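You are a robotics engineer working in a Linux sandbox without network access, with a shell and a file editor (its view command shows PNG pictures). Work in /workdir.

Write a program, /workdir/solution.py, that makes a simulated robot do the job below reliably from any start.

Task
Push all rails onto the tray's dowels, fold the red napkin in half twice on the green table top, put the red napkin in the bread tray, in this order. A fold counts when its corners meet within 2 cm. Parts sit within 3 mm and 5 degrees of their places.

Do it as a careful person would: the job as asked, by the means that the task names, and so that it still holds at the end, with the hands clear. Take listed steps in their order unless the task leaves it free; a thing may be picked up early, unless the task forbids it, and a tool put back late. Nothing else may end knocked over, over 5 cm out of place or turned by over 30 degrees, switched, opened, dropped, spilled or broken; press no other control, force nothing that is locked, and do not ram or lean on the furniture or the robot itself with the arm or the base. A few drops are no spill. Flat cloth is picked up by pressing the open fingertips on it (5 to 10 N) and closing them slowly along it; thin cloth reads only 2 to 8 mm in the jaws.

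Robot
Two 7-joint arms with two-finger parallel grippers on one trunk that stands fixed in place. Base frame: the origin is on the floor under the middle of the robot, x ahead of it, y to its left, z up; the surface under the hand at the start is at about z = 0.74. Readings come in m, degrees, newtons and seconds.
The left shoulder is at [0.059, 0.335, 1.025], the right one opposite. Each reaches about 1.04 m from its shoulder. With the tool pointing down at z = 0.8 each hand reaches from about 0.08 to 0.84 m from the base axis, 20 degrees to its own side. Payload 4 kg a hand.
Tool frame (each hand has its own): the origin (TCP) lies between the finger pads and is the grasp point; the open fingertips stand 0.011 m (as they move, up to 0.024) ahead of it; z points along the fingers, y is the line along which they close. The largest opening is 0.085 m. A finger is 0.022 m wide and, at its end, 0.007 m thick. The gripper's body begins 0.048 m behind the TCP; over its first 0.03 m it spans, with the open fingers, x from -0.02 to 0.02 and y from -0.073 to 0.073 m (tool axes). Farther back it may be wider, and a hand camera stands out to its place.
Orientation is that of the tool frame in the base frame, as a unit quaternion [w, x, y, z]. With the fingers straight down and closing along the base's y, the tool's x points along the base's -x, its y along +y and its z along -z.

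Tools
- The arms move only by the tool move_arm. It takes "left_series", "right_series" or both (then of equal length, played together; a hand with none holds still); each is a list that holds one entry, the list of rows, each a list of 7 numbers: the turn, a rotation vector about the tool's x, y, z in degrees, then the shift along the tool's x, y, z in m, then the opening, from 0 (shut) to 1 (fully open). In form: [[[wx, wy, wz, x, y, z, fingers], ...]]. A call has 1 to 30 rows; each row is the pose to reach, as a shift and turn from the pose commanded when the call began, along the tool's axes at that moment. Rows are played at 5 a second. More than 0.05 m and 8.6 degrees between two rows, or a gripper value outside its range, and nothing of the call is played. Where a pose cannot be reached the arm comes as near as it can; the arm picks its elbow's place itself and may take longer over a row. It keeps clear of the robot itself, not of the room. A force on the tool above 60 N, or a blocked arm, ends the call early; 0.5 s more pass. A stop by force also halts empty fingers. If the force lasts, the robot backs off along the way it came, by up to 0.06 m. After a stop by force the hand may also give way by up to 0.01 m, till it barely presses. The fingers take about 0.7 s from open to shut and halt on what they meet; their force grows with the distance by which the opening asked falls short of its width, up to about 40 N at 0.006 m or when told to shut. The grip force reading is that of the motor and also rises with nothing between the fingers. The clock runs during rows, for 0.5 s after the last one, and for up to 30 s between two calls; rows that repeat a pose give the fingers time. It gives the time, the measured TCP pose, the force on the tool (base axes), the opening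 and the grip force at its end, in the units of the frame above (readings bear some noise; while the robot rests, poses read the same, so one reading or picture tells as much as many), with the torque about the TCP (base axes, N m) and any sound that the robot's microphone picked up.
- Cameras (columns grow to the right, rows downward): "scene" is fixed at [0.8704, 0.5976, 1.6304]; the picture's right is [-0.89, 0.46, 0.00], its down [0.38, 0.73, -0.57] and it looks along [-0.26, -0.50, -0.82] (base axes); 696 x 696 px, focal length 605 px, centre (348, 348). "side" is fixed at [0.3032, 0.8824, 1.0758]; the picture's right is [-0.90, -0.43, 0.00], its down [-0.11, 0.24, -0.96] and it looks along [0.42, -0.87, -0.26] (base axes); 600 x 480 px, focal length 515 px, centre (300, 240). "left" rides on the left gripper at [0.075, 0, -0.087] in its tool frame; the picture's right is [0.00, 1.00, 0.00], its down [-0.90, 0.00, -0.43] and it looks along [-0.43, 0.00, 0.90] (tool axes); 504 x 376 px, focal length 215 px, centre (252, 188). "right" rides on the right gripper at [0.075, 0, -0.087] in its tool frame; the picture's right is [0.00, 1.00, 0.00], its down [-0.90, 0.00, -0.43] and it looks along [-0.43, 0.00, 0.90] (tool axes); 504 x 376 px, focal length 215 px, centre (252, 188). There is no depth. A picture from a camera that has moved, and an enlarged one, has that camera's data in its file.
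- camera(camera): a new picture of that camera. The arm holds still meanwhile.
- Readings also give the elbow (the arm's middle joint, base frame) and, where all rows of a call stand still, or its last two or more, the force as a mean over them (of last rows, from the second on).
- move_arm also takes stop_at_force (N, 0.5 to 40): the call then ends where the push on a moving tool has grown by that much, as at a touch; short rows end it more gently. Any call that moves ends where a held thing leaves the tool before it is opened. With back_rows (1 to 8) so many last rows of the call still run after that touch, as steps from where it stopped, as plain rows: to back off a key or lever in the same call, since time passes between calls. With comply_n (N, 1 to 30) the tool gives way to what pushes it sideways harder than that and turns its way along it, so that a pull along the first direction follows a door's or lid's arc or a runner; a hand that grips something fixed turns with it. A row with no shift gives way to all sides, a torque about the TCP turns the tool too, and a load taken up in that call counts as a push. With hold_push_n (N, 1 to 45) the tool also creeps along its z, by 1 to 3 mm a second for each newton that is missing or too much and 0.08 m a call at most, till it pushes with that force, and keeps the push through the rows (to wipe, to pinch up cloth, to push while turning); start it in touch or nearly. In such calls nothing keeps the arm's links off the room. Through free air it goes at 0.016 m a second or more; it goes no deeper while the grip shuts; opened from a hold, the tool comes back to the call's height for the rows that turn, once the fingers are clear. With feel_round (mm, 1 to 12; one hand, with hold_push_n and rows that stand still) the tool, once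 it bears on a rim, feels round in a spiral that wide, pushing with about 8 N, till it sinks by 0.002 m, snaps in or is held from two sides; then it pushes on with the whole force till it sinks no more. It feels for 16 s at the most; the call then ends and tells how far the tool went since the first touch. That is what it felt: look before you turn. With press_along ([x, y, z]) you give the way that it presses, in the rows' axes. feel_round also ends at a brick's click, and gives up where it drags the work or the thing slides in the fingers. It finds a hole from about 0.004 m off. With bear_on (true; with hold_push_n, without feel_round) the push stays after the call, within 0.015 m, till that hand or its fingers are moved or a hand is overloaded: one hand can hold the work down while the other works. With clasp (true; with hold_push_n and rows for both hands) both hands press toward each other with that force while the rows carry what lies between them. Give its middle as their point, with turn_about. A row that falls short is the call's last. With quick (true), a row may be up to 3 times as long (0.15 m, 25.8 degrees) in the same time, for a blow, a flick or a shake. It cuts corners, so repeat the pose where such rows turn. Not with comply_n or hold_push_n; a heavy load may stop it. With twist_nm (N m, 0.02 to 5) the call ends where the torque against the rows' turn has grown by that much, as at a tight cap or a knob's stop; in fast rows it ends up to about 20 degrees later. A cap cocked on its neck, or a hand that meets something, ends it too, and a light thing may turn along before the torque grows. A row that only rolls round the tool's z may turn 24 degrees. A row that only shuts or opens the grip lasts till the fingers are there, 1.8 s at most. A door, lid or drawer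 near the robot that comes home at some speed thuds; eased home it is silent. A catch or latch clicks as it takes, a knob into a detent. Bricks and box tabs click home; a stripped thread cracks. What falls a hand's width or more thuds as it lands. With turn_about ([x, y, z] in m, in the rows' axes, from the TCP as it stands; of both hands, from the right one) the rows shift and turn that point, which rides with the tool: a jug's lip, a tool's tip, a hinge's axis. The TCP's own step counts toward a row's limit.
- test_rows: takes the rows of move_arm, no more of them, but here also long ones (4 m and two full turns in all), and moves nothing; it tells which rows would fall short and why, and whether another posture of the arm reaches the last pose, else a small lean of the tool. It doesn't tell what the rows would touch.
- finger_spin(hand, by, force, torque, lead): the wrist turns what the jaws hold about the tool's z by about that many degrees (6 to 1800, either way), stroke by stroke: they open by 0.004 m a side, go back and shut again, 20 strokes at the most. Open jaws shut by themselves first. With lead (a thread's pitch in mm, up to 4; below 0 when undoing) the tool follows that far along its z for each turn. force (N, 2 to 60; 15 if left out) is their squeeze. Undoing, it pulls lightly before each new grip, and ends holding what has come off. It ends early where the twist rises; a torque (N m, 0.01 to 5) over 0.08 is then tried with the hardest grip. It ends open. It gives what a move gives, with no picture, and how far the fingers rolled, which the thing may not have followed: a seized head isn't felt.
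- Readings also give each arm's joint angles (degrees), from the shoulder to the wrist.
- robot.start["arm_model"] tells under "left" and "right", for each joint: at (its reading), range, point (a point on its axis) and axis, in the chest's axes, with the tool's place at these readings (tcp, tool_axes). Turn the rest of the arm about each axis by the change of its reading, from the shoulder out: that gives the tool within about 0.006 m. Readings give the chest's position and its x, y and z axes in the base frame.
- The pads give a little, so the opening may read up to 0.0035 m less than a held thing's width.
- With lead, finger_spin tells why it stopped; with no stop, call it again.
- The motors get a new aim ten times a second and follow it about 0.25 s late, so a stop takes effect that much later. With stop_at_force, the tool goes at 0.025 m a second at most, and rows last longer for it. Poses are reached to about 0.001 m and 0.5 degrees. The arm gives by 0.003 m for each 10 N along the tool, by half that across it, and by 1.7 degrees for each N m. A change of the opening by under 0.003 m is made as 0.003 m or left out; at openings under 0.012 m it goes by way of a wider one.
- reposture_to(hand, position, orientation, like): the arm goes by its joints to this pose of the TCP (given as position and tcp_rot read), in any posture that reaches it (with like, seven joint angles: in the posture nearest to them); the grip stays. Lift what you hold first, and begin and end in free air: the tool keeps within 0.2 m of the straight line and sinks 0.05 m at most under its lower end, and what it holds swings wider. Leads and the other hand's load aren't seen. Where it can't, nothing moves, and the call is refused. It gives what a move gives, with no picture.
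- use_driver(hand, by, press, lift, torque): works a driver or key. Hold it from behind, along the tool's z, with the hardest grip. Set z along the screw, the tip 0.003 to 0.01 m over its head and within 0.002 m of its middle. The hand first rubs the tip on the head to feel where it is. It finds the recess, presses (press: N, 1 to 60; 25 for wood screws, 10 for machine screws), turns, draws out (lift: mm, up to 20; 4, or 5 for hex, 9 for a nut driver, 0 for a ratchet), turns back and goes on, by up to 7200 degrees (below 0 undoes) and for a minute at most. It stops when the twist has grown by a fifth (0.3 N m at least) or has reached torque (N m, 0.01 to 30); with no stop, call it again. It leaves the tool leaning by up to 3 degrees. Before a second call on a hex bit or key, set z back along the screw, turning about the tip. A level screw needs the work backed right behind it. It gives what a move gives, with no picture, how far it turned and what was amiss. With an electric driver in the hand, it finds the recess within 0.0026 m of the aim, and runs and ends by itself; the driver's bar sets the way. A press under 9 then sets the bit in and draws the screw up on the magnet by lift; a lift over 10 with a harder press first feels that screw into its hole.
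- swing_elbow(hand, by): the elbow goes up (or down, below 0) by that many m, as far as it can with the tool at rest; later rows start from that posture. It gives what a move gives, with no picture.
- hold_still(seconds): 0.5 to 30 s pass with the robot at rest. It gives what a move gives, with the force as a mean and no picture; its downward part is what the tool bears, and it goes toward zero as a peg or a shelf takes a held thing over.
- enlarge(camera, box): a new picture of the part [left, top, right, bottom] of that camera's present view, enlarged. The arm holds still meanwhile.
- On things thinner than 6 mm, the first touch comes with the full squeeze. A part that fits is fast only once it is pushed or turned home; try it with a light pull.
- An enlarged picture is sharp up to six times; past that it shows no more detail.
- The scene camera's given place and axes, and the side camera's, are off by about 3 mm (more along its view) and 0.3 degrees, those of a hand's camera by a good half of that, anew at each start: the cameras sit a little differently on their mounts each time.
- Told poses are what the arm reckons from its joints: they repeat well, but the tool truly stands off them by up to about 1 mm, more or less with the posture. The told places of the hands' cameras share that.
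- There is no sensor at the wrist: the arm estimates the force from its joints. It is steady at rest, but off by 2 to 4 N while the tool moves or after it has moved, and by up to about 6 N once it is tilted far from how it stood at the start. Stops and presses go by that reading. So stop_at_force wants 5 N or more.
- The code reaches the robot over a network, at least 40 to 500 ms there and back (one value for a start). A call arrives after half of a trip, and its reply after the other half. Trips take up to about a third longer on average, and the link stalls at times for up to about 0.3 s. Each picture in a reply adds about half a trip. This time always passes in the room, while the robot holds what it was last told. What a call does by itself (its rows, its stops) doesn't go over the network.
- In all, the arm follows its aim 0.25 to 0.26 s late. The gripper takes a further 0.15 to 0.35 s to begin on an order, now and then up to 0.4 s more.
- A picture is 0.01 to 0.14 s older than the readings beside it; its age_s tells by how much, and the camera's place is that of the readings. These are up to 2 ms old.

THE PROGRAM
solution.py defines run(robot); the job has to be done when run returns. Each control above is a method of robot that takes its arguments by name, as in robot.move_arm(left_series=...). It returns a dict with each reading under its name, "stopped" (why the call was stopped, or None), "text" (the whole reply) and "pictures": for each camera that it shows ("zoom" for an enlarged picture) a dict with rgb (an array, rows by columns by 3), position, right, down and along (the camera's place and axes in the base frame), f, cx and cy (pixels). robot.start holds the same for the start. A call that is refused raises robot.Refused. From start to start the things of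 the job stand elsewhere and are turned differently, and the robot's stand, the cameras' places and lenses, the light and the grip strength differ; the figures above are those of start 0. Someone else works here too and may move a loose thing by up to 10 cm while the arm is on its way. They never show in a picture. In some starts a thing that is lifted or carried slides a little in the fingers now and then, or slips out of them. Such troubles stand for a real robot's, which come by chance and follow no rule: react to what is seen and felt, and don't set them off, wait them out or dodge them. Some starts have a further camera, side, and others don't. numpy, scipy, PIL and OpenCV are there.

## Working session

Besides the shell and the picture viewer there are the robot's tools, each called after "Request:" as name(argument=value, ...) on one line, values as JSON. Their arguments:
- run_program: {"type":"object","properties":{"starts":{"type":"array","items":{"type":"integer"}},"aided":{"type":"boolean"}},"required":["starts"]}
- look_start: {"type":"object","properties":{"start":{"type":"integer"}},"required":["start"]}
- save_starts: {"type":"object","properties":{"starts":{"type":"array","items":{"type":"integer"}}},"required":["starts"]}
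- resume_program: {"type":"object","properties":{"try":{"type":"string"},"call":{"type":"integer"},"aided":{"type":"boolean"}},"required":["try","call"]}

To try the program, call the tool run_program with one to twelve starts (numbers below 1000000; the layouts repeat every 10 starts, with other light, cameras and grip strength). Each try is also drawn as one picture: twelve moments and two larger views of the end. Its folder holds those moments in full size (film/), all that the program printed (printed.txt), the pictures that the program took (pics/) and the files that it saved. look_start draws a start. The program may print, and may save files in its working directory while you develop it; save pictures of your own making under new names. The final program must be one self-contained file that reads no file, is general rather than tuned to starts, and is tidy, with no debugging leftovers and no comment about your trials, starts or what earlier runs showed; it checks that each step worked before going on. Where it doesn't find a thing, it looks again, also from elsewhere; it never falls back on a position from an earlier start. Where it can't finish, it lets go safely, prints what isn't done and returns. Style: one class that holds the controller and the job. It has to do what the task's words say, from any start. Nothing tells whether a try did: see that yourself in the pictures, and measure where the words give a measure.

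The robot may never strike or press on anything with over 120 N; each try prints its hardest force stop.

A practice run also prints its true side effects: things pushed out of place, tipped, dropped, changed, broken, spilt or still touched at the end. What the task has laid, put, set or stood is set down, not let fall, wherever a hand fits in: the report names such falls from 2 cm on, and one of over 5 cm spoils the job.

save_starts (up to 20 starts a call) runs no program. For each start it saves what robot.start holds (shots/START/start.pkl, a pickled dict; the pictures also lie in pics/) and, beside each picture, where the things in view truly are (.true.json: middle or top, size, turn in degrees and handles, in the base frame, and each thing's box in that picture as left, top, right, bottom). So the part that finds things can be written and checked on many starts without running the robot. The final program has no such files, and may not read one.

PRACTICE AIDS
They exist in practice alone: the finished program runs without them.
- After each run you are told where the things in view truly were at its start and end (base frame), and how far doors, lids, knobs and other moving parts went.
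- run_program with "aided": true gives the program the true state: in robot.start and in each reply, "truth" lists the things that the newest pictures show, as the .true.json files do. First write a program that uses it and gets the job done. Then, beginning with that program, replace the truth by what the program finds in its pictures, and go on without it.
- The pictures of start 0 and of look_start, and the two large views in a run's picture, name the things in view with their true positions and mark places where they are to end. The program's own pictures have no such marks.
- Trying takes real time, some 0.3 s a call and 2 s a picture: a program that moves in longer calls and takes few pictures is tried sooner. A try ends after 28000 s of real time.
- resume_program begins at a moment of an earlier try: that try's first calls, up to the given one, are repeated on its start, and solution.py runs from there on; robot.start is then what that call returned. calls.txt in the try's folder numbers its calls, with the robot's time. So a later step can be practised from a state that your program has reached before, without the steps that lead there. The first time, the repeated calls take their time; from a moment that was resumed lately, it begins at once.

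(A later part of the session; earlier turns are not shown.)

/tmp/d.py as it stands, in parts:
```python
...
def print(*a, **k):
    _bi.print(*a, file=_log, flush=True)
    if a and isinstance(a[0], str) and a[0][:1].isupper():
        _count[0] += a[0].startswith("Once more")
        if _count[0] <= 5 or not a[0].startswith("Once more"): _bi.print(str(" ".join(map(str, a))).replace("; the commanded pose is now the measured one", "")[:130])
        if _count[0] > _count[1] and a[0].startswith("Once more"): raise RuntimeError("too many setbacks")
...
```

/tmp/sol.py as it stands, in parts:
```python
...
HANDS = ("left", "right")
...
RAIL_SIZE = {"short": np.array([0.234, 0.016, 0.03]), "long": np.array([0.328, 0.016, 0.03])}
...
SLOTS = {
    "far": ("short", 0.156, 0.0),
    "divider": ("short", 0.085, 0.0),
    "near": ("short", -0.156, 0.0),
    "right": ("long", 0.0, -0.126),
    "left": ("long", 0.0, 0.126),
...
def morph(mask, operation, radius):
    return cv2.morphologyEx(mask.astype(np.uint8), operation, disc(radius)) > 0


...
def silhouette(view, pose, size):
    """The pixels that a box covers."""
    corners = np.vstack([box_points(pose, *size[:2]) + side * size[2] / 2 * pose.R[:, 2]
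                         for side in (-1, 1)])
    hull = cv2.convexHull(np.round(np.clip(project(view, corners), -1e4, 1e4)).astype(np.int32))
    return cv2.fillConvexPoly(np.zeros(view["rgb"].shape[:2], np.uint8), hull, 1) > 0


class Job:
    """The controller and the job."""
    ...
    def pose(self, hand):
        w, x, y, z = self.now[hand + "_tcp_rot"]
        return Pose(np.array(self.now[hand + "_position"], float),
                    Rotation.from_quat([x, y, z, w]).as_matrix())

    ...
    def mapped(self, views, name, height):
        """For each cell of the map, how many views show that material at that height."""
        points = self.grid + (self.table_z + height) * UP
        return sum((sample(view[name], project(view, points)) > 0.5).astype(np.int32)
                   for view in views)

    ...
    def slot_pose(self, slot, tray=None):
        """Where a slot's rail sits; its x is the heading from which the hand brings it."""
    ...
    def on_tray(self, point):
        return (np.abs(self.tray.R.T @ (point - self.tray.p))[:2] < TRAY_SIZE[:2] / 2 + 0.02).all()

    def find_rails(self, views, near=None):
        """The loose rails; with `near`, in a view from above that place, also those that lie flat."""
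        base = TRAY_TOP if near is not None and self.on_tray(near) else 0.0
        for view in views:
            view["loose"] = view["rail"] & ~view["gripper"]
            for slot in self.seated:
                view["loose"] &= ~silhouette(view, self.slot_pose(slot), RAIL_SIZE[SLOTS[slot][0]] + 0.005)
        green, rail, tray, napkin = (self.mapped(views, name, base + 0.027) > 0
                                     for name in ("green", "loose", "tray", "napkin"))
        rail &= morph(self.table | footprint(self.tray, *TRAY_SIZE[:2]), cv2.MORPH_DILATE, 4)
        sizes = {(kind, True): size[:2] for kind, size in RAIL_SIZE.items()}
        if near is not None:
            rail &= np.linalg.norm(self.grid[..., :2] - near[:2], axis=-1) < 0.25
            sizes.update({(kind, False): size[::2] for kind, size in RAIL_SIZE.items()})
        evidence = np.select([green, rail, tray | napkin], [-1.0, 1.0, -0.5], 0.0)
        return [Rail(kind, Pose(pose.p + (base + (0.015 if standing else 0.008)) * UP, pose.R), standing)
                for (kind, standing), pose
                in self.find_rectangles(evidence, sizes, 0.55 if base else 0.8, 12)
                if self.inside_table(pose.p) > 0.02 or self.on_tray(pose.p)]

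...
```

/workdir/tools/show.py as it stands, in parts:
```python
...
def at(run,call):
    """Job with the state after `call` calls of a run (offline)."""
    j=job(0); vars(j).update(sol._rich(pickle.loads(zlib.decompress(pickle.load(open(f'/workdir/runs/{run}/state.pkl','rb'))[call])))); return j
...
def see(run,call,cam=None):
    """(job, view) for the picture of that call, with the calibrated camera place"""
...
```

```bash
cd /workdir && tail -c +26500 src/e_cloth.py; cat src/z_run.py; cat dev/full.py dev/k0.py dev/trace.py; cat tools/show.py tools/dev.sh tools/build.sh tools/log.sh
```

```text
s(np.radians(15)):
            self.drag(hem, -overhang)
        else:
            self.drag(hem, 0.035)
            if x.max() < 0:
                raise Setback("the hem did not stand out evenly")

    def fold_and_place_napkin(self):
        """Look at the napkin and do what its state calls for, until it lies folded in the tray."""
        failures = 0
        for _ in range(45):
            try:
                self.let_go_of_napkin()
                if self.bench is None:
                    self.view_tray()
                    self.measure_bench()
                view = self.view_napkin()
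                if self.folds == 2 and self.lies_in_tray(view):
                    return
                if self.folds is None or self.next_hem(self.folds) is None:
                    self.folds = 0 if self.lies_open(view) else None
                if self.folds is not None:
                    self.work_hem(view, self.next_hem(self.folds), failures)
                elif self.draped or not self.drape(view):
                    self.spread(view, failures)
                    failures = 0
            except Setback as setback:
                print("Once more:", setback)
                failures += 1
        raise Setback("the napkin does not lie folded in the tray")

    # ------------------------------------------------------------------ the job

    def confirm_rails(self):
        self.check_slots(self.view_tray())
        if len(self.seated) < len(SLOTS):
            raise Setback("a rail is no longer seen on its dowels")

    def clear_hands(self):
        """Set down what is held, and raise the open hands."""
        for step in (self.let_go if self.bench is None else self.let_go_of_napkin,
                     lambda: self.play({hand: [self.rise(hand, 0.2), Way(opening=1.0)] for hand in HANDS})):
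            try:
                step()
            except Setback as setback:
                print("While letting go:", setback)

    def run(self):
        steps = [("pushing the rails onto the dowels", self.build_tray),
                 ("folding the napkin and putting it in the tray", self.fold_and_place_napkin),
                 ("the last check of the rails", self.confirm_rails)]
        try:
            while steps:
                steps[0][1]()
                del steps[0]
            print("The rails are on their dowels, and the folded napkin lies in the tray.")
        except Setback as setback:
            print("Stopped, since %s. Not done: %s." % (setback, "; ".join(name for name, _ in steps)))
        finally:
            self.clear_hands()


def run(robot):
    Job(robot).run()
_carry = Job.carry
def _carry2(self, frame, places, **k):
    _carry(self, frame, places, **k)
    if self.folds is not None and places[-1][1] < 0.05: print("      carried", places[-1], "gaps", [self.gap(h) for h in HANDS])
Job.carry = _carry2
_left.update(spread=7, drag=14, fold=6, put_in_tray=3)
_Y = 0.011
def _put(self, hem, width):
    self.scoop(hem, width, {"right": _Y}, 0)
    self.carry(hem, [(0.08, 0.21, 15)], step=0.035)
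    frame = self.compartment()
    self.carry(frame, [(0.062, 0.2, 15)], step=0.04, settle=1)
    view = self.look("right"); self.track_tray([view], 0.02)
    self.lay_packet(self.compartment())
def _main(job):
    _put(job, _P([0.4802, 0.0022, 0.74], [-0.9, 0, 0]), 0.1629)
    job.view_napkin(); job.view_tray()


# ======================= development tracing (not part of the final file)
import time as _time, functools as _ft, traceback as _tb
np.set_printoptions(precision=4, suppress=True, linewidth=220)
import sys as _sys, builtins as _bi
_log = open("log.txt", "w")
_count = [0, 14]
def print(*a, **k):
    _bi.print(*a, file=_log, flush=True)
    if a and isinstance(a[0], str) and a[0][:1].isupper():
        _count[0] += a[0].startswith("Once more")
        if _count[0] <= 5 or not a[0].startswith("Once more"): _bi.print(str(" ".join(map(str, a))).replace("; the commanded pose is now the measured one", "")[:130])
        if _count[0] > _count[1] and a[0].startswith("Once more"): raise RuntimeError("too many setbacks")
class _Spy:
    def __init__(s, r):
        s.job = None; s._r = r; s.start = r.start; s.Refused = r.Refused; s.n = 0; s.t = r.start.get("time", 0); s.truth = r.start.get("truth"); s.last = r.start
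    def __getattr__(s, name):
        f = getattr(s._r, name)
        def g(**k):
            if s.job is not None: _states[s.n] = _snap(s.job)
            s.n += 1
            out = f(**k)
            s.t = out.get("time", s.t)
            if out.get("truth") is not None: s.truth = out["truth"]
            if name == "move_arm":
                s.last = out
                extra = [l for l in out["text"].split("\n") if l and not l.startswith(("stop", "time", "left_", "right_", "chest", "left joints", "right joints"))]
                if out["stopped"] or extra: print("      [%d] %s %s" % (s.n, (out["stopped"] or "").split("; the commanded")[0].replace("stopped in ", "").replace("the force on the tool changed by as much as was asked", "touch")[:110], str(extra)[:260] if extra else ""))
            return out
        return g
def _fmt(x):
    if isinstance(x, Pose):
        e = Rotation.from_matrix(x.R).as_euler("ZYX", degrees=True)
        return "P(%s|%s)" % (np.round(x.p, 4), np.round(e, 1))
    if isinstance(x, dict): return "view" if "rgb" in x else "{%s}" % ", ".join("%s: %s" % (k, _fmt(v)) for k, v in x.items())
    if isinstance(x, (list, tuple)): return "(" + ", ".join(_fmt(i) for i in x[:8]) + ")"
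    if isinstance(x, np.ndarray): return str(np.round(x, 4)) if x.size < 13 else "arr%s" % (x.shape,)
    if isinstance(x, float): return "%.4f" % x
    return str(x)
_depth = [0]
_left = dict(spread=5, drag=12, fold=5, put_in_tray=3)
def _wrap(name):
    f = getattr(Job, name)
    @_ft.wraps(f)
    def g(self, *a, **k):
        pad = "  " * _depth[0]
        _left[name] = _left.get(name, 999) - 1
        if _left[name] < 0: raise RuntimeError("dev limit on " + name)
        if name in _ENTER: print("%s> %s %s  [call %d t=%.0f]" % (pad, name, _fmt(a)[:200], self.robot.n, self.robot.t))
        _depth[0] += 1; t0 = _time.process_time()
        try:
            r = f(self, *a, **k)
        except Setback as e:
            print("%s! %s: %s [call %d]" % (pad, name, e, self.robot.n)); raise
        finally:
            _depth[0] -= 1
        if r is not None or name not in _ENTER: print("%s< %s = %s [call %d cpu %.1f]" % (pad, name, _fmt(r)[:600], self.robot.n, _time.process_time() - t0))
        if name in _AFTER: _AFTER[name](self, pad, r, *a)
        return r
    setattr(Job, name, g)
def _true(self, name):
    return [t for t in (self.robot.truth or []) if name in t["name"] and "centre" in t]
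def _tray(self, pad, r, *a):
    t = _true(self, "bread tray")
    if t and self.tray is not None: print(pad, "  tray", _fmt(self.tray), "err mm", np.round((self.tray.p - t[0]["centre"])[:2] * 1000, 1), "true yaw", t[0]["yaw"], "tilt", t[0]["tilt"], "table_z %.4f" % self.table_z)
def _rails(self, pad, r, *a):
    print(pad, "  true:", [(t["name"][0], t["centre"], t["yaw"], t["tilt"]) for t in _true(self, "rail")])
def _push(self, pad, r, goal):
    print(pad, '  off goal mm', np.round((self.pose('right').p - goal.p) * 1000, 1), self.now['right_ft_force'])
_ENTER = set("measure_tray slide_tray draw_tray_near put_tray_back pick_rail lay_rail fetch_rail seat_rail rescue_rail hand_over push_rail draw_off_dowel".split())
_AFTER = dict(find_tray=_tray, track_tray=_tray, measure_tray=_tray, find_rails=_rails, check_slots=lambda self, pad, r, *a: (print(pad, '  seated', self.seated), _rails(self, pad, r)), push_rail=_push, rescue_rail=_rails)
def _napkin(self, pad, r=None, *a):
    if self.robot.truth is None: return
    t = [t for t in self.robot.truth if "own_corners" in t]
    if t:
        c = np.array(t[0]["own_corners"]); d = np.linalg.norm(c[:, None] - c, axis=-1) * 1000
        print(pad, "  napkin", str(np.round(c * 1000).astype(int).tolist()).replace(" ", ""), "open", t[0]["lies_open"], "pairs", np.sort(d[np.triu_indices(4, 1)]).astype(int))
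def _viewed(self, pad, r, *a):
    sides = np.sort(cv2.minAreaRect(np.float32(self.grid[self.cover][:, :2]))[1])
    print(pad, "  sides", sides, "fill %.2f" % (self.cover.sum() * CELL ** 2 / sides.prod()), "folds", self.folds); _napkin(self, pad)
def _gaps(self, pad, r, *a): print(pad, "  gaps", [self.gap(h) for h in HANDS], _fmt(self.hold))
_ENTER |= set("spread drape hang pinch lay_out drag scoop fold put_in_tray lay_packet".split())
_AFTER.update(view_napkin=_viewed, scoop=_gaps, pinch=_gaps, measure_bench=lambda self, pad, r: print(pad, "  bench", _fmt(self.bench)),
              lies_open=lambda *a: None, own_corners=lambda *a: None, lies_in_tray=lambda *a: None)
_fit = Job.fit_corner
def _fit_corner(self, view, point, inward, search):
    r = _fit(self, view, point, inward, search)
    if search > 0.02: print("      lower corner", _fmt(r)); _napkin(self, "    ")
    return r
Job.fit_corner = _fit_corner
for _n in sorted(_ENTER | set(_AFTER) | set("calibrate fit_body find_hole rail_in_hand free_place".split())):
    if hasattr(Job, _n): _wrap(_n)
import pickle as _pk, zlib as _zl, base64 as _b64
_states = {}
def _snap(job):
    return _zl.compress(_pk.dumps({k: _plain(v) for k, v in vars(job).items() if k not in ("robot", "now", "grid")}), 1)
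def _plain(v):
    if isinstance(v, tuple): return ("#", type(v).__name__, [_plain(i) for i in v])
    if isinstance(v, list): return [_plain(i) for i in v]
    if isinstance(v, dict): return {k: _plain(i) for k, i in v.items()}
    return v
def _rich(v):
    if isinstance(v, tuple): return tuple(map(_rich, v[2])) if v[1] == "tuple" else globals()[v[1]](*map(_rich, v[2]))
    if isinstance(v, list): return [_rich(i) for i in v]
    if isinstance(v, dict): return {k: _rich(i) for k, i in v.items()}
    return v
_RESUME = None
def _P(p, e): return Pose(np.array(p, float), Rotation.from_euler("ZYX", e, degrees=True).as_matrix())
def run(robot):
    job = Job(_Spy(robot)); job.robot.job = job
    if _RESUME:
        job.robot.n = _RESUME[0]
        vars(job).update(_rich(_pk.loads(_zl.decompress(_b64.b64decode(_RESUME[1])))))
    try:
        _main(job)
    except Exception:
        print("Crash", _tb.format_exc()[-140:]); _tb.print_exc(file=_log)
    _states[job.robot.n] = _snap(job); _pk.dump(_states, open("state.pkl", "wb"))
    print("END call", job.robot.n, "t", job.robot.t)
def _main(job):
    job.run()
_AFTER["calibrate"] = lambda self, pad, r, hand: print(pad, "mount", hand, self.mount[hand].p * 1000, self.calibrated)
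import sys; sys.path[:0]=['/workdir/tools','/tmp']
import viz, pickle, numpy as np, glob, os
from sol import *
class _R: pass
def job(start=0):
    r=_R(); r.start=pickle.load(open(f'/workdir/shots/{start}/start.pkl','rb')); return Job(r)
def masks(v):
    return np.dstack([v['napkin']*255+v['rail']*110+v['tray']*230,v['green']*140+v['tray']*200,v['rail']*255]).astype(np.uint8)
def views(j,run,names):
    d=glob.glob(f'/workdir/runs/{run}*')[0]+'/pics/'
    out=[]
    for n in names:
        f=glob.glob(d+n+'*.png')[0]; cam=os.path.basename(f)[4:-4]
        out.append(j.classify('right' if cam=='zoom' else cam,viz.load(f)))
    return out
import sol, zlib, re
_src=open('/workdir/dev/trace.py').read(); exec(_src[_src.index('def _rich'):_src.index('_RESUME = None')], vars(sol))
def at(run,call):
    """Job with the state after `call` calls of a run (offline)."""
    j=job(0); vars(j).update(sol._rich(pickle.loads(zlib.decompress(pickle.load(open(f'/workdir/runs/{run}/state.pkl','rb'))[call])))); return j
_M=np.array([[0,1,0],[-.9023,0,-.431],[-.431,0,.9023]]).T
def pic(run,call):
    """file of the picture taken by call number `call` (1-based as in log.txt)"""
    d=f'/workdir/runs/{run}'; L=[l.split() for l in open(d+'/calls.txt') if l[0].isdigit()]
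    fs=[f for f in sorted(glob.glob(d+'/pics/*.png')) if not os.path.basename(f).startswith('000')]
    k=[int(l[0]) for l in L if l[-1] in ('camera','enlarge')]
    return fs[k.index(call)-len(k)]
def see(run,call,cam=None):
    """(job, view) for the picture of that call, with the calibrated camera place"""
    j=at(run,call-1); f=pic(run,call); c=viz.load(f); cam=cam or os.path.basename(f)[4:-4].replace('zoom','right')
    class R:
        def camera(s,camera): return {"pictures":{camera:c}}
    j.robot=R()
    if cam in HANDS:
        Rt=np.stack([c['right'],c['down'],c['along']],1)@_M.T; q=Rotation.from_matrix(Rt).as_quat()
        j.now=dict(j.now); j.now.update({cam+'_position':c['position']-Rt@[.075,0,-.087],cam+'_tcp_rot':[q[3],*q[:3]],cam+'_finger_gap':j.opening[cam]*JAW})
    return j,j.look(cam)
def draw(j,v,pose,boxes,z=2):
    im=cv2.resize(viz.gain(v['rgb']),None,fx=z,fy=z); P=lambda u: tuple(np.round(u*z+(z-1)/2).astype(int).tolist())
    for b in boxes:
        pts,nrm,off,_=j.edge_offsets(v,pose,b,0.003)
        for u in project(v,pose.p+j.outline(v,pose,b)[0]@pose.R.T): cv2.circle(im,P(u),1,(255,255,0),-1)
        for u in project(v,pose.p+pts@pose.R.T)+nrm*off[:,None]: cv2.circle(im,P(u),1,(255,0,255),-1)
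    return im
#!/bin/bash
# tools/dev.sh devfile [RUN CALL]: dev build, optionally with the Job's state at that call of that run
cd /workdir; cat dev/trace.py $1 > /tmp/d.py
if [ -n "$2" ]; then python3 -c "
import pickle,base64
s=pickle.load(open('runs/$2/state.pkl','rb'))
print('_RESUME = (%d, %r)' % ($3, base64.b64encode(s[$3])))" >> /tmp/d.py; fi
tools/build.sh /tmp/d.py
#!/bin/bash
cd /workdir; cat src/[a-z]_*.py $1 > ${2:-solution.py}; python3 -m py_compile ${2:-solution.py}
#!/bin/bash
# tools/log.sh RUN [N]: the cloth part of a log
grep -v "fit_body\|find_hole\|track_tray\|  tray P\|touch $" /workdir/runs/$1*/log.txt | tail -${2:-70} | cut -c1-${3:-210}
```

```bash
cd /workdir && tools/build.sh "" /tmp/sol.py && grep -n "find_rails\|true:\|Once more\|fetch_rail" runs/056_start57/log.txt | cut -c1-420 | head -40
```

```text
23:   true: [('s', [0.693, 0.104, 0.755], 164.0, 0), ('s', [0.675, 0.19, 0.755], -2.0, 0), ('s', [0.747, 0.251, 0.755], -2.0, 0), ('l', [0.733, 0.306, 0.755], 4.0, 0), ('l', [0.815, 0.382, 0.755], -7.0, 0)]
24:< find_rails = () [call 13 cpu 0.3]
25:   true: [('s', [0.693, 0.104, 0.755], 164.0, 0), ('s', [0.675, 0.19, 0.755], -2.0, 0), ('s', [0.747, 0.251, 0.755], -2.0, 0), ('l', [0.733, 0.306, 0.755], 4.0, 0), ('l', [0.815, 0.382, 0.755], -7.0, 0)]
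34:> fetch_rail (short, 0)  [call 22 t=29]
35:  < find_rails = ((long, P([0.7329 0.3099 0.755 ]|[4. 0. 0.]), True), (short, P([0.7462 0.2558 0.755 ]|[-2.  0.  0.]), True), (long, P([0.8167 0.3858 0.755 ]|[-6.  0.  0.]), True)) [call 26 cpu 1.1]
36:     true: [('s', [0.693, 0.104, 0.755], 164.0, 0), ('s', [0.675, 0.19, 0.755], -2.0, 0), ('s', [0.747, 0.251, 0.755], -2.0, 0), ('l', [0.733, 0.306, 0.755], 4.0, 0), ('l', [0.815, 0.382, 0.755], -7.0, 0)]
48:< fetch_rail = P([-0.0089  0.0001  0.0162]|[  0.  -29.9 179.7]) [call 40 cpu 1.7]
72:   true: [('s', [0.693, 0.104, 0.755], 164.0, 0), ('s', [0.675, 0.19, 0.755], -2.0, 0), ('s', [0.756, -0.462, 0.767], -93.0, 1), ('l', [0.733, 0.306, 0.755], 4.0, 0), ('l', [0.815, 0.382, 0.755], -7.0, 0)]
73:< find_rails = () [call 54 cpu 0.2]
74:   true: [('s', [0.693, 0.104, 0.755], 164.0, 0), ('s', [0.675, 0.19, 0.755], -2.0, 0), ('s', [0.756, -0.462, 0.767], -93.0, 1), ('l', [0.733, 0.306, 0.755], 4.0, 0), ('l', [0.815, 0.382, 0.755], -7.0, 0)]
76:> fetch_rail (short, 0)  [call 54 t=81]
77:  < find_rails = ((long, P([0.7329 0.3099 0.755 ]|[4. 0. 0.]), True), (long, P([0.8167 0.3858 0.755 ]|[-6.  0.  0.]), True)) [call 58 cpu 1.2]
78:     true: [('s', [0.693, 0.104, 0.755], 164.0, 0), ('s', [0.675, 0.19, 0.755], -2.0, 0), ('s', [0.756, -0.462, 0.767], -93.0, 1), ('l', [0.733, 0.306, 0.755], 4.0, 0), ('l', [0.815, 0.382, 0.755], -7.0, 0)]
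79:! fetch_rail: no short rail is in view [call 58]
80:Once more: no short rail is in view
89:   true: [('s', [0.693, 0.104, 0.755], 164.0, 0), ('s', [0.675, 0.19, 0.755], -2.0, 0), ('s', [0.756, -0.462, 0.767], -93.0, 1), ('l', [0.733, 0.306, 0.755], 4.0, 0), ('l', [0.815, 0.382, 0.755], -7.0, 0)]
90:< find_rails = () [call 60 cpu 0.2]
91:   true: [('s', [0.693, 0.104, 0.755], 164.0, 0), ('s', [0.675, 0.19, 0.755], -2.0, 0), ('s', [0.756, -0.462, 0.767], -93.0, 1), ('l', [0.733, 0.306, 0.755], 4.0, 0), ('l', [0.815, 0.382, 0.755], -7.0, 0)]
93:> fetch_rail (short, 1)  [call 60 t=90]
94:  < find_rails = ((long, P([0.7329 0.3109 0.755 ]|[4. 0. 0.]), True), (long, P([0.8166 0.3848 0.755 ]|[-8.  0.  0.]), True), (short, P([0.6914 0.1063 0.755 ]|[-16.   0.   0.]), True)) [call 64 cpu 1.2]
95:     true: [('s', [0.693, 0.104, 0.755], 164.0, 0), ('s', [0.675, 0.19, 0.755], -2.0, 0), ('s', [0.756, -0.462, 0.767], -93.0, 1), ('l', [0.733, 0.306, 0.755], 4.0, 0), ('l', [0.815, 0.382, 0.755], -7.0, 0)]
100:< fetch_rail = P([-0.011   0.0001  0.0149]|[  0.  -29.8 179.8]) [call 69 cpu 1.5]
116:Once more: stopped in row 1 (right hand): the held thing left the tool; the commanded pose is now the measured one
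127:   true: [('s', [0.685, -0.458, 0.767], 87.0, 1), ('s', [0.675, 0.19, 0.755], -2.0, 0), ('s', [0.756, -0.462, 0.767], -93.0, 1), ('l', [0.733, 0.306, 0.755], 4.0, 0), ('l', [0.815, 0.382, 0.755], -7.0, 0)]
128:< find_rails = () [call 81 cpu 0.2]
129:   true: [('s', [0.685, -0.458, 0.767], 87.0, 1), ('s', [0.675, 0.19, 0.755], -2.0, 0), ('s', [0.756, -0.462, 0.767], -93.0, 1), ('l', [0.733, 0.306, 0.755], 4.0, 0), ('l', [0.815, 0.382, 0.755], -7.0, 0)]
139:> fetch_rail (short, 1)  [call 90 t=136]
140:  < find_rails = ((long, P([0.7337 0.3109 0.755 ]|[4. 0. 0.]), True), (long, P([0.8172 0.3856 0.755 ]|[-6.  0.  0.]), True)) [call 94 cpu 1.1]
141:     true: [('s', [0.798, -0.423, 0.767], 88.0, 0), ('s', [0.675, 0.19, 0.755], -2.0, 0), ('s', [0.869, -0.425, 0.767], -92.0, 0), ('l', [0.733, 0.306, 0.755], 4.0, 0), ('l', [0.815, 0.382, 0.755], -7.0, 0)]
142:! fetch_rail: no short rail is in view [call 94]
143:Once more: no short rail is in view
154:   true: [('s', [0.798, -0.423, 0.767], 88.0, 0), ('s', [0.675, 0.19, 0.755], -2.0, 0), ('s', [0.869, -0.425, 0.767], -92.0, 0), ('l', [0.733, 0.306, 0.755], 4.0, 0), ('l', [0.815, 0.382, 0.755], -7.0, 0)]
155:< find_rails = () [call 96 cpu 0.3]
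156:   true: [('s', [0.798, -0.423, 0.767], 88.0, 0), ('s', [0.675, 0.19, 0.755], -2.0, 0), ('s', [0.869, -0.425, 0.767], -92.0, 0), ('l', [0.733, 0.306, 0.755], 4.0, 0), ('l', [0.815, 0.382, 0.755], -7.0, 0)]
159:> fetch_rail (short, 2)  [call 96 t=144]
160:  < find_rails = ((long, P([0.8157 0.3867 0.755 ]|[-8.  0.  0.]), True)) [call 100 cpu 1.0]
161:     true: [('s', [0.798, -0.423, 0.767], 88.0, 0), ('s', [0.675, 0.19, 0.755], -2.0, 0), ('s', [0.869, -0.425, 0.767], -92.0, 0), ('l', [0.733, 0.306, 0.755], 4.0, 0), ('l', [0.815, 0.382, 0.755], -7.0, 0)]
162:! fetch_rail: no short rail is in view [call 100]
163:Once more: no short rail is in view
174:   true: [('s', [0.798, -0.423, 0.767], 88.0, 0), ('s', [0.675, 0.19, 0.755], -2.0, 0), ('s', [0.869, -0.425, 0.767], -92.0, 0), ('l', [0.733, 0.306, 0.755], 4.0, 0), ('l', [0.815, 0.382, 0.755], -7.0, 0)]
```

```bash
cd /workdir && cat > /tmp/t1.py <<'EOF'
import sys; sys.path.insert(0,'/workdir/tools')
from show import *
run='056_start57'
def surv(run,last):
    vs=[]
    for c in (last-2,last-1,last):
        j,v=see(run,c); vs.append(v)
    return j,vs
j,vs=surv(run,58)
ims=[]
for v in vs:
    v["loose"]=v["rail"]&~v["gripper"]
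    g,r=(j.mapped([v],n,0.027)>0 for n in ("green","loose"))
    im=np.dstack([r*255,g*160,np.zeros_like(g)]).astype(np.uint8)[100:330,500:740]
    ims.append(cv2.resize(im,None,fx=2,fy=2,interpolation=cv2.INTER_NEAREST))
g,r=(j.mapped(vs,n,0.027)>0 for n in ("green","loose"))
im=np.dstack([(r&~g)*255,g*160,r*255]).astype(np.uint8)[100:330,500:740]
ims.append(cv2.resize(im,None,fx=2,fy=2,interpolation=cv2.INTER_NEAREST))
cv2.imwrite('/tmp/m.png',np.vstack([np.hstack(ims[:2]),np.hstack(ims[2:])])[...,::-1])
print(j.calibrated, {h:j.mount[h].p for h in HANDS})
EOF
python3 /tmp/t1.py
```

```text
{'left', 'right'} {'left': array([ 0.07276202, -0.0010891 , -0.08388643]), 'right': array([ 0.07490544,  0.00060463, -0.08552215])}
```

View /tmp/m.png

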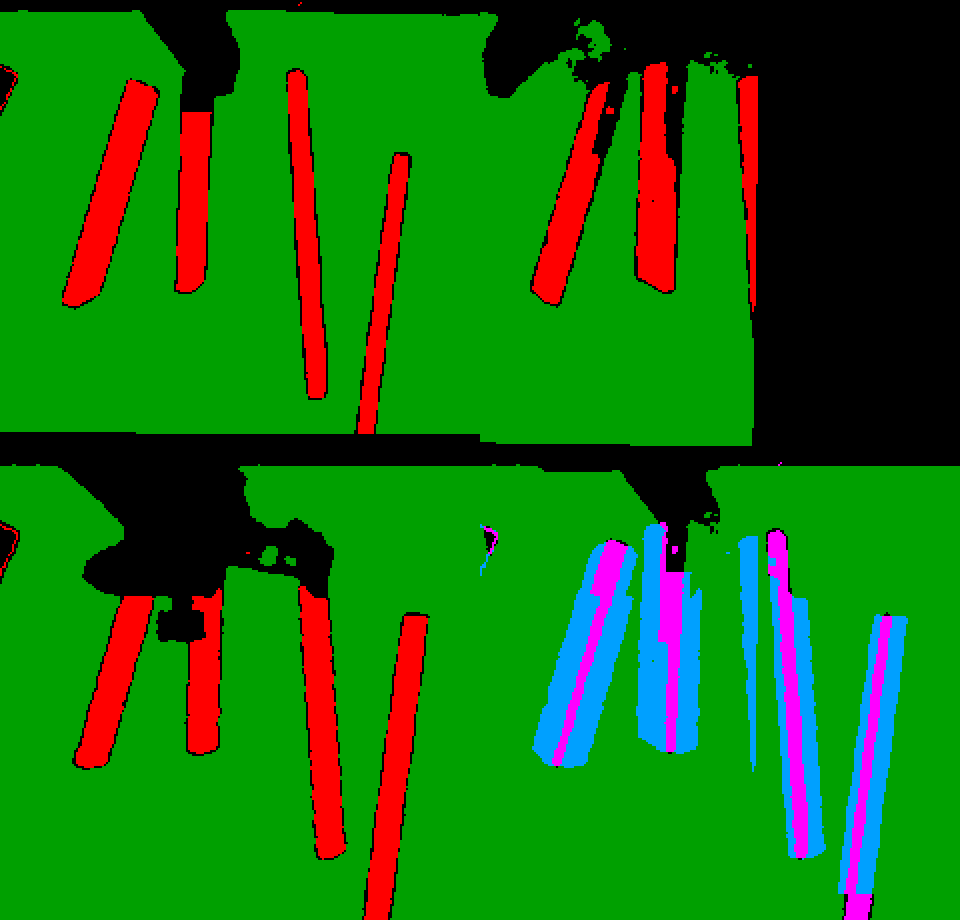

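```bash
cd /workdir && python3 - <<'EOF'
import re
p='src/d_rails.py'; s=open(p).read()
old=s[s.index("        for view in views:\n            view[\"loose\"]"):s.index("        rail &= morph(self.table | footprint")]
new='''        for view in views:
            doubt = 0.005 * np.linalg.norm(view["position"] - self.tray.p)
            view["clear"] = morph(view["green"], cv2.MORPH_ERODE, 0.005 * view["f"])
            view["loose"] = view["rail"] & ~view["gripper"]
            for slot in self.seated:
                size = RAIL_SIZE[SLOTS[slot][0]] + 0.004 + 3 * doubt
                view["loose"] &= ~silhouette(view, self.slot_pose(slot), size)
        green, rail, tray, napkin = (self.mapped(views, name, base + 0.027) > 0
                                     for name in ("clear", "loose", "tray", "napkin"))
'''
open('/tmp/d_new.py','w').write(s.replace(old,new))
EOF
cat src/a_head.py src/b_motion.py src/c_vision.py /tmp/d_new.py src/e_cloth.py src/z_run.py > /tmp/sol2.py
cat > tools/surveys.py <<'EOF'
"""compare find_rails of /tmp/sol.py and /tmp/sol2.py on recorded surveys"""
import sys; sys.path.insert(0,'/workdir/tools')
from show import *
import sol2, ast
tot={0:[0,0,0,[]],1:[0,0,0,[]]}
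for run in sys.argv[1:]:
    L=open(f'/workdir/runs/{run}/log.txt').read().split('\n'); n=0
    for i,l in enumerate(L):
        if l.startswith('  < find_rails') and any('> fetch_rail' in x for x in L[max(0,i-3):i]):
            n+=1
            if n%2==0: continue
            last=int(re.search(r'call (\d+)',l).group(1)); true=ast.literal_eval(L[i+1].split('true:')[1].strip())
            vs=[see(run,c)[1] for c in (last-2,last-1,last)]; j=at(run,last)
            true=[t for t in true if not j.on_tray(np.array(t[1])) and t[3]<10]
            for k,f in enumerate((Job.find_rails,sol2.Job.find_rails)):
                rails=[r for r in f(j,vs) if not j.on_tray(r.pose.p)]
                hit=[min([np.linalg.norm(r.pose.p-t[1]) for r in rails if r.kind[0]==t[0]],default=1) for t in true]
                ghosts=[r for r in rails if min([np.linalg.norm(r.pose.p-t[1]) for t in true if r.kind[0]==t[0]],default=1)>0.02]
                tot[k][0]+=len(true); tot[k][1]+=sum(h>0.02 for h in hit); tot[k][2]+=len(ghosts); tot[k][3]+=[h for h in hit if h<0.02]
                if max(hit,default=0)>0.02 or ghosts: print(run,last,'old new'.split()[k],'missed',[(t[0],t[1][:2]) for t,h in zip(true,hit) if h>0.02],'ghosts',[(g.kind,g.pose.p[:2].round(3).tolist()) for g in ghosts])
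for k in tot: print('old new'.split()[k],tot[k][:3],np.round(np.percentile(tot[k][3],[50,90,100]),4))
EOF
time python3 tools/surveys.py $(ls runs | grep '^056')
```

```text
056_start53 61 old missed [('s', [0.624, 0.188])] ghosts [('short', [0.674, 0.206])]
056_start53 61 new missed [('s', [0.624, 0.188])] ghosts [('short', [0.683, 0.206])]
056_start53 116 old missed [('s', [0.624, 0.188])] ghosts [('short', [0.692, 0.206])]
056_start53 116 new missed [('s', [0.624, 0.188])] ghosts [('short', [0.691, 0.206])]
056_start54 26 new missed [('l', [0.71, 0.189])] ghosts [('short', [0.753, 0.188])]
056_start54 165 old missed [] ghosts [('long', [0.714, -0.702])]
056_start55 137 old missed [] ghosts [('long', [0.696, -0.59])]
056_start55 159 old missed [] ghosts [('long', [0.696, -0.589])]
056_start56 62 old missed [] ghosts [('short', [0.681, 0.116])]
056_start56 62 new missed [] ghosts [('short', [0.681, 0.116])]
056_start57 26 old missed [('s', [0.675, 0.19])] ghosts []
056_start57 64 old missed [('s', [0.675, 0.19])] ghosts []
056_start57 179 old missed [('l', [0.815, 0.382])] ghosts []
056_start57 239 old missed [('l', [0.71, 0.051])] ghosts []
056_start57 253 old missed [('l', [0.71, 0.051])] ghosts []
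056_start74 35 new missed [('l', [0.71, 0.189])] ghosts [('short', [0.715, 0.194])]
056_start74 169 new missed [('l', [0.71, 0.189])] ghosts [('short', [0.744, 0.189])]
056_start74 445 old missed [] ghosts [('short', [0.67, 0.046])]
056_start74 445 new missed [] ghosts [('short', [0.671, 0.046])]
056_start74 535 old missed [] ghosts [('long', [0.784, 0.323]), ('short', [0.807, 0.028]), ('short', [0.665, 0.116]), ('long', [0.711, 0.192])]
056_start74 535 new missed [] ghosts [('short', [0.805, 0.029]), ('short', [0.664, 0.115]), ('long', [0.782, 0.322]), ('long', [0.713, 0.19])]
old [156, np.int64(7), 11] [0.0035 0.0062 0.0073]
new [156, np.int64(5), 11] [0.0027 0.0056 0.0094]
real	2m13.806s
user	2m20.730s
sys	0m3.524s
```

```bash
cd /workdir && cat > /tmp/t1.py <<'EOF'
import sys; sys.path.insert(0,'/workdir/tools')
from show import *
import sol2
rows=[]
for run,last in (('056_start53',61),('056_start54',26),('056_start74',169),('056_start56',62)):
    vs=[see(run,c)[1] for c in (last-2,last-1,last)]; j=at(run,last)
    sol2.Job.find_rails(j,vs)
    ims=[]
    for v in vs:
        g,r=(j.mapped([v],n,0.027)>0 for n in ("clear","loose"))
        ims.append(np.dstack([r*255,g*160,np.zeros_like(g)]).astype(np.uint8)[80:330,490:740])
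    g,r=(j.mapped(vs,n,0.027)>0 for n in ("clear","loose"))
    ims.append(np.dstack([(r&~g)*255,g*160,r*255]).astype(np.uint8)[80:330,490:740])
    rows.append(np.hstack(ims))
cv2.imwrite('/tmp/m.png',np.vstack(rows)[...,::-1])
EOF
python3 /tmp/t1.py
```

```text
(no output)
```

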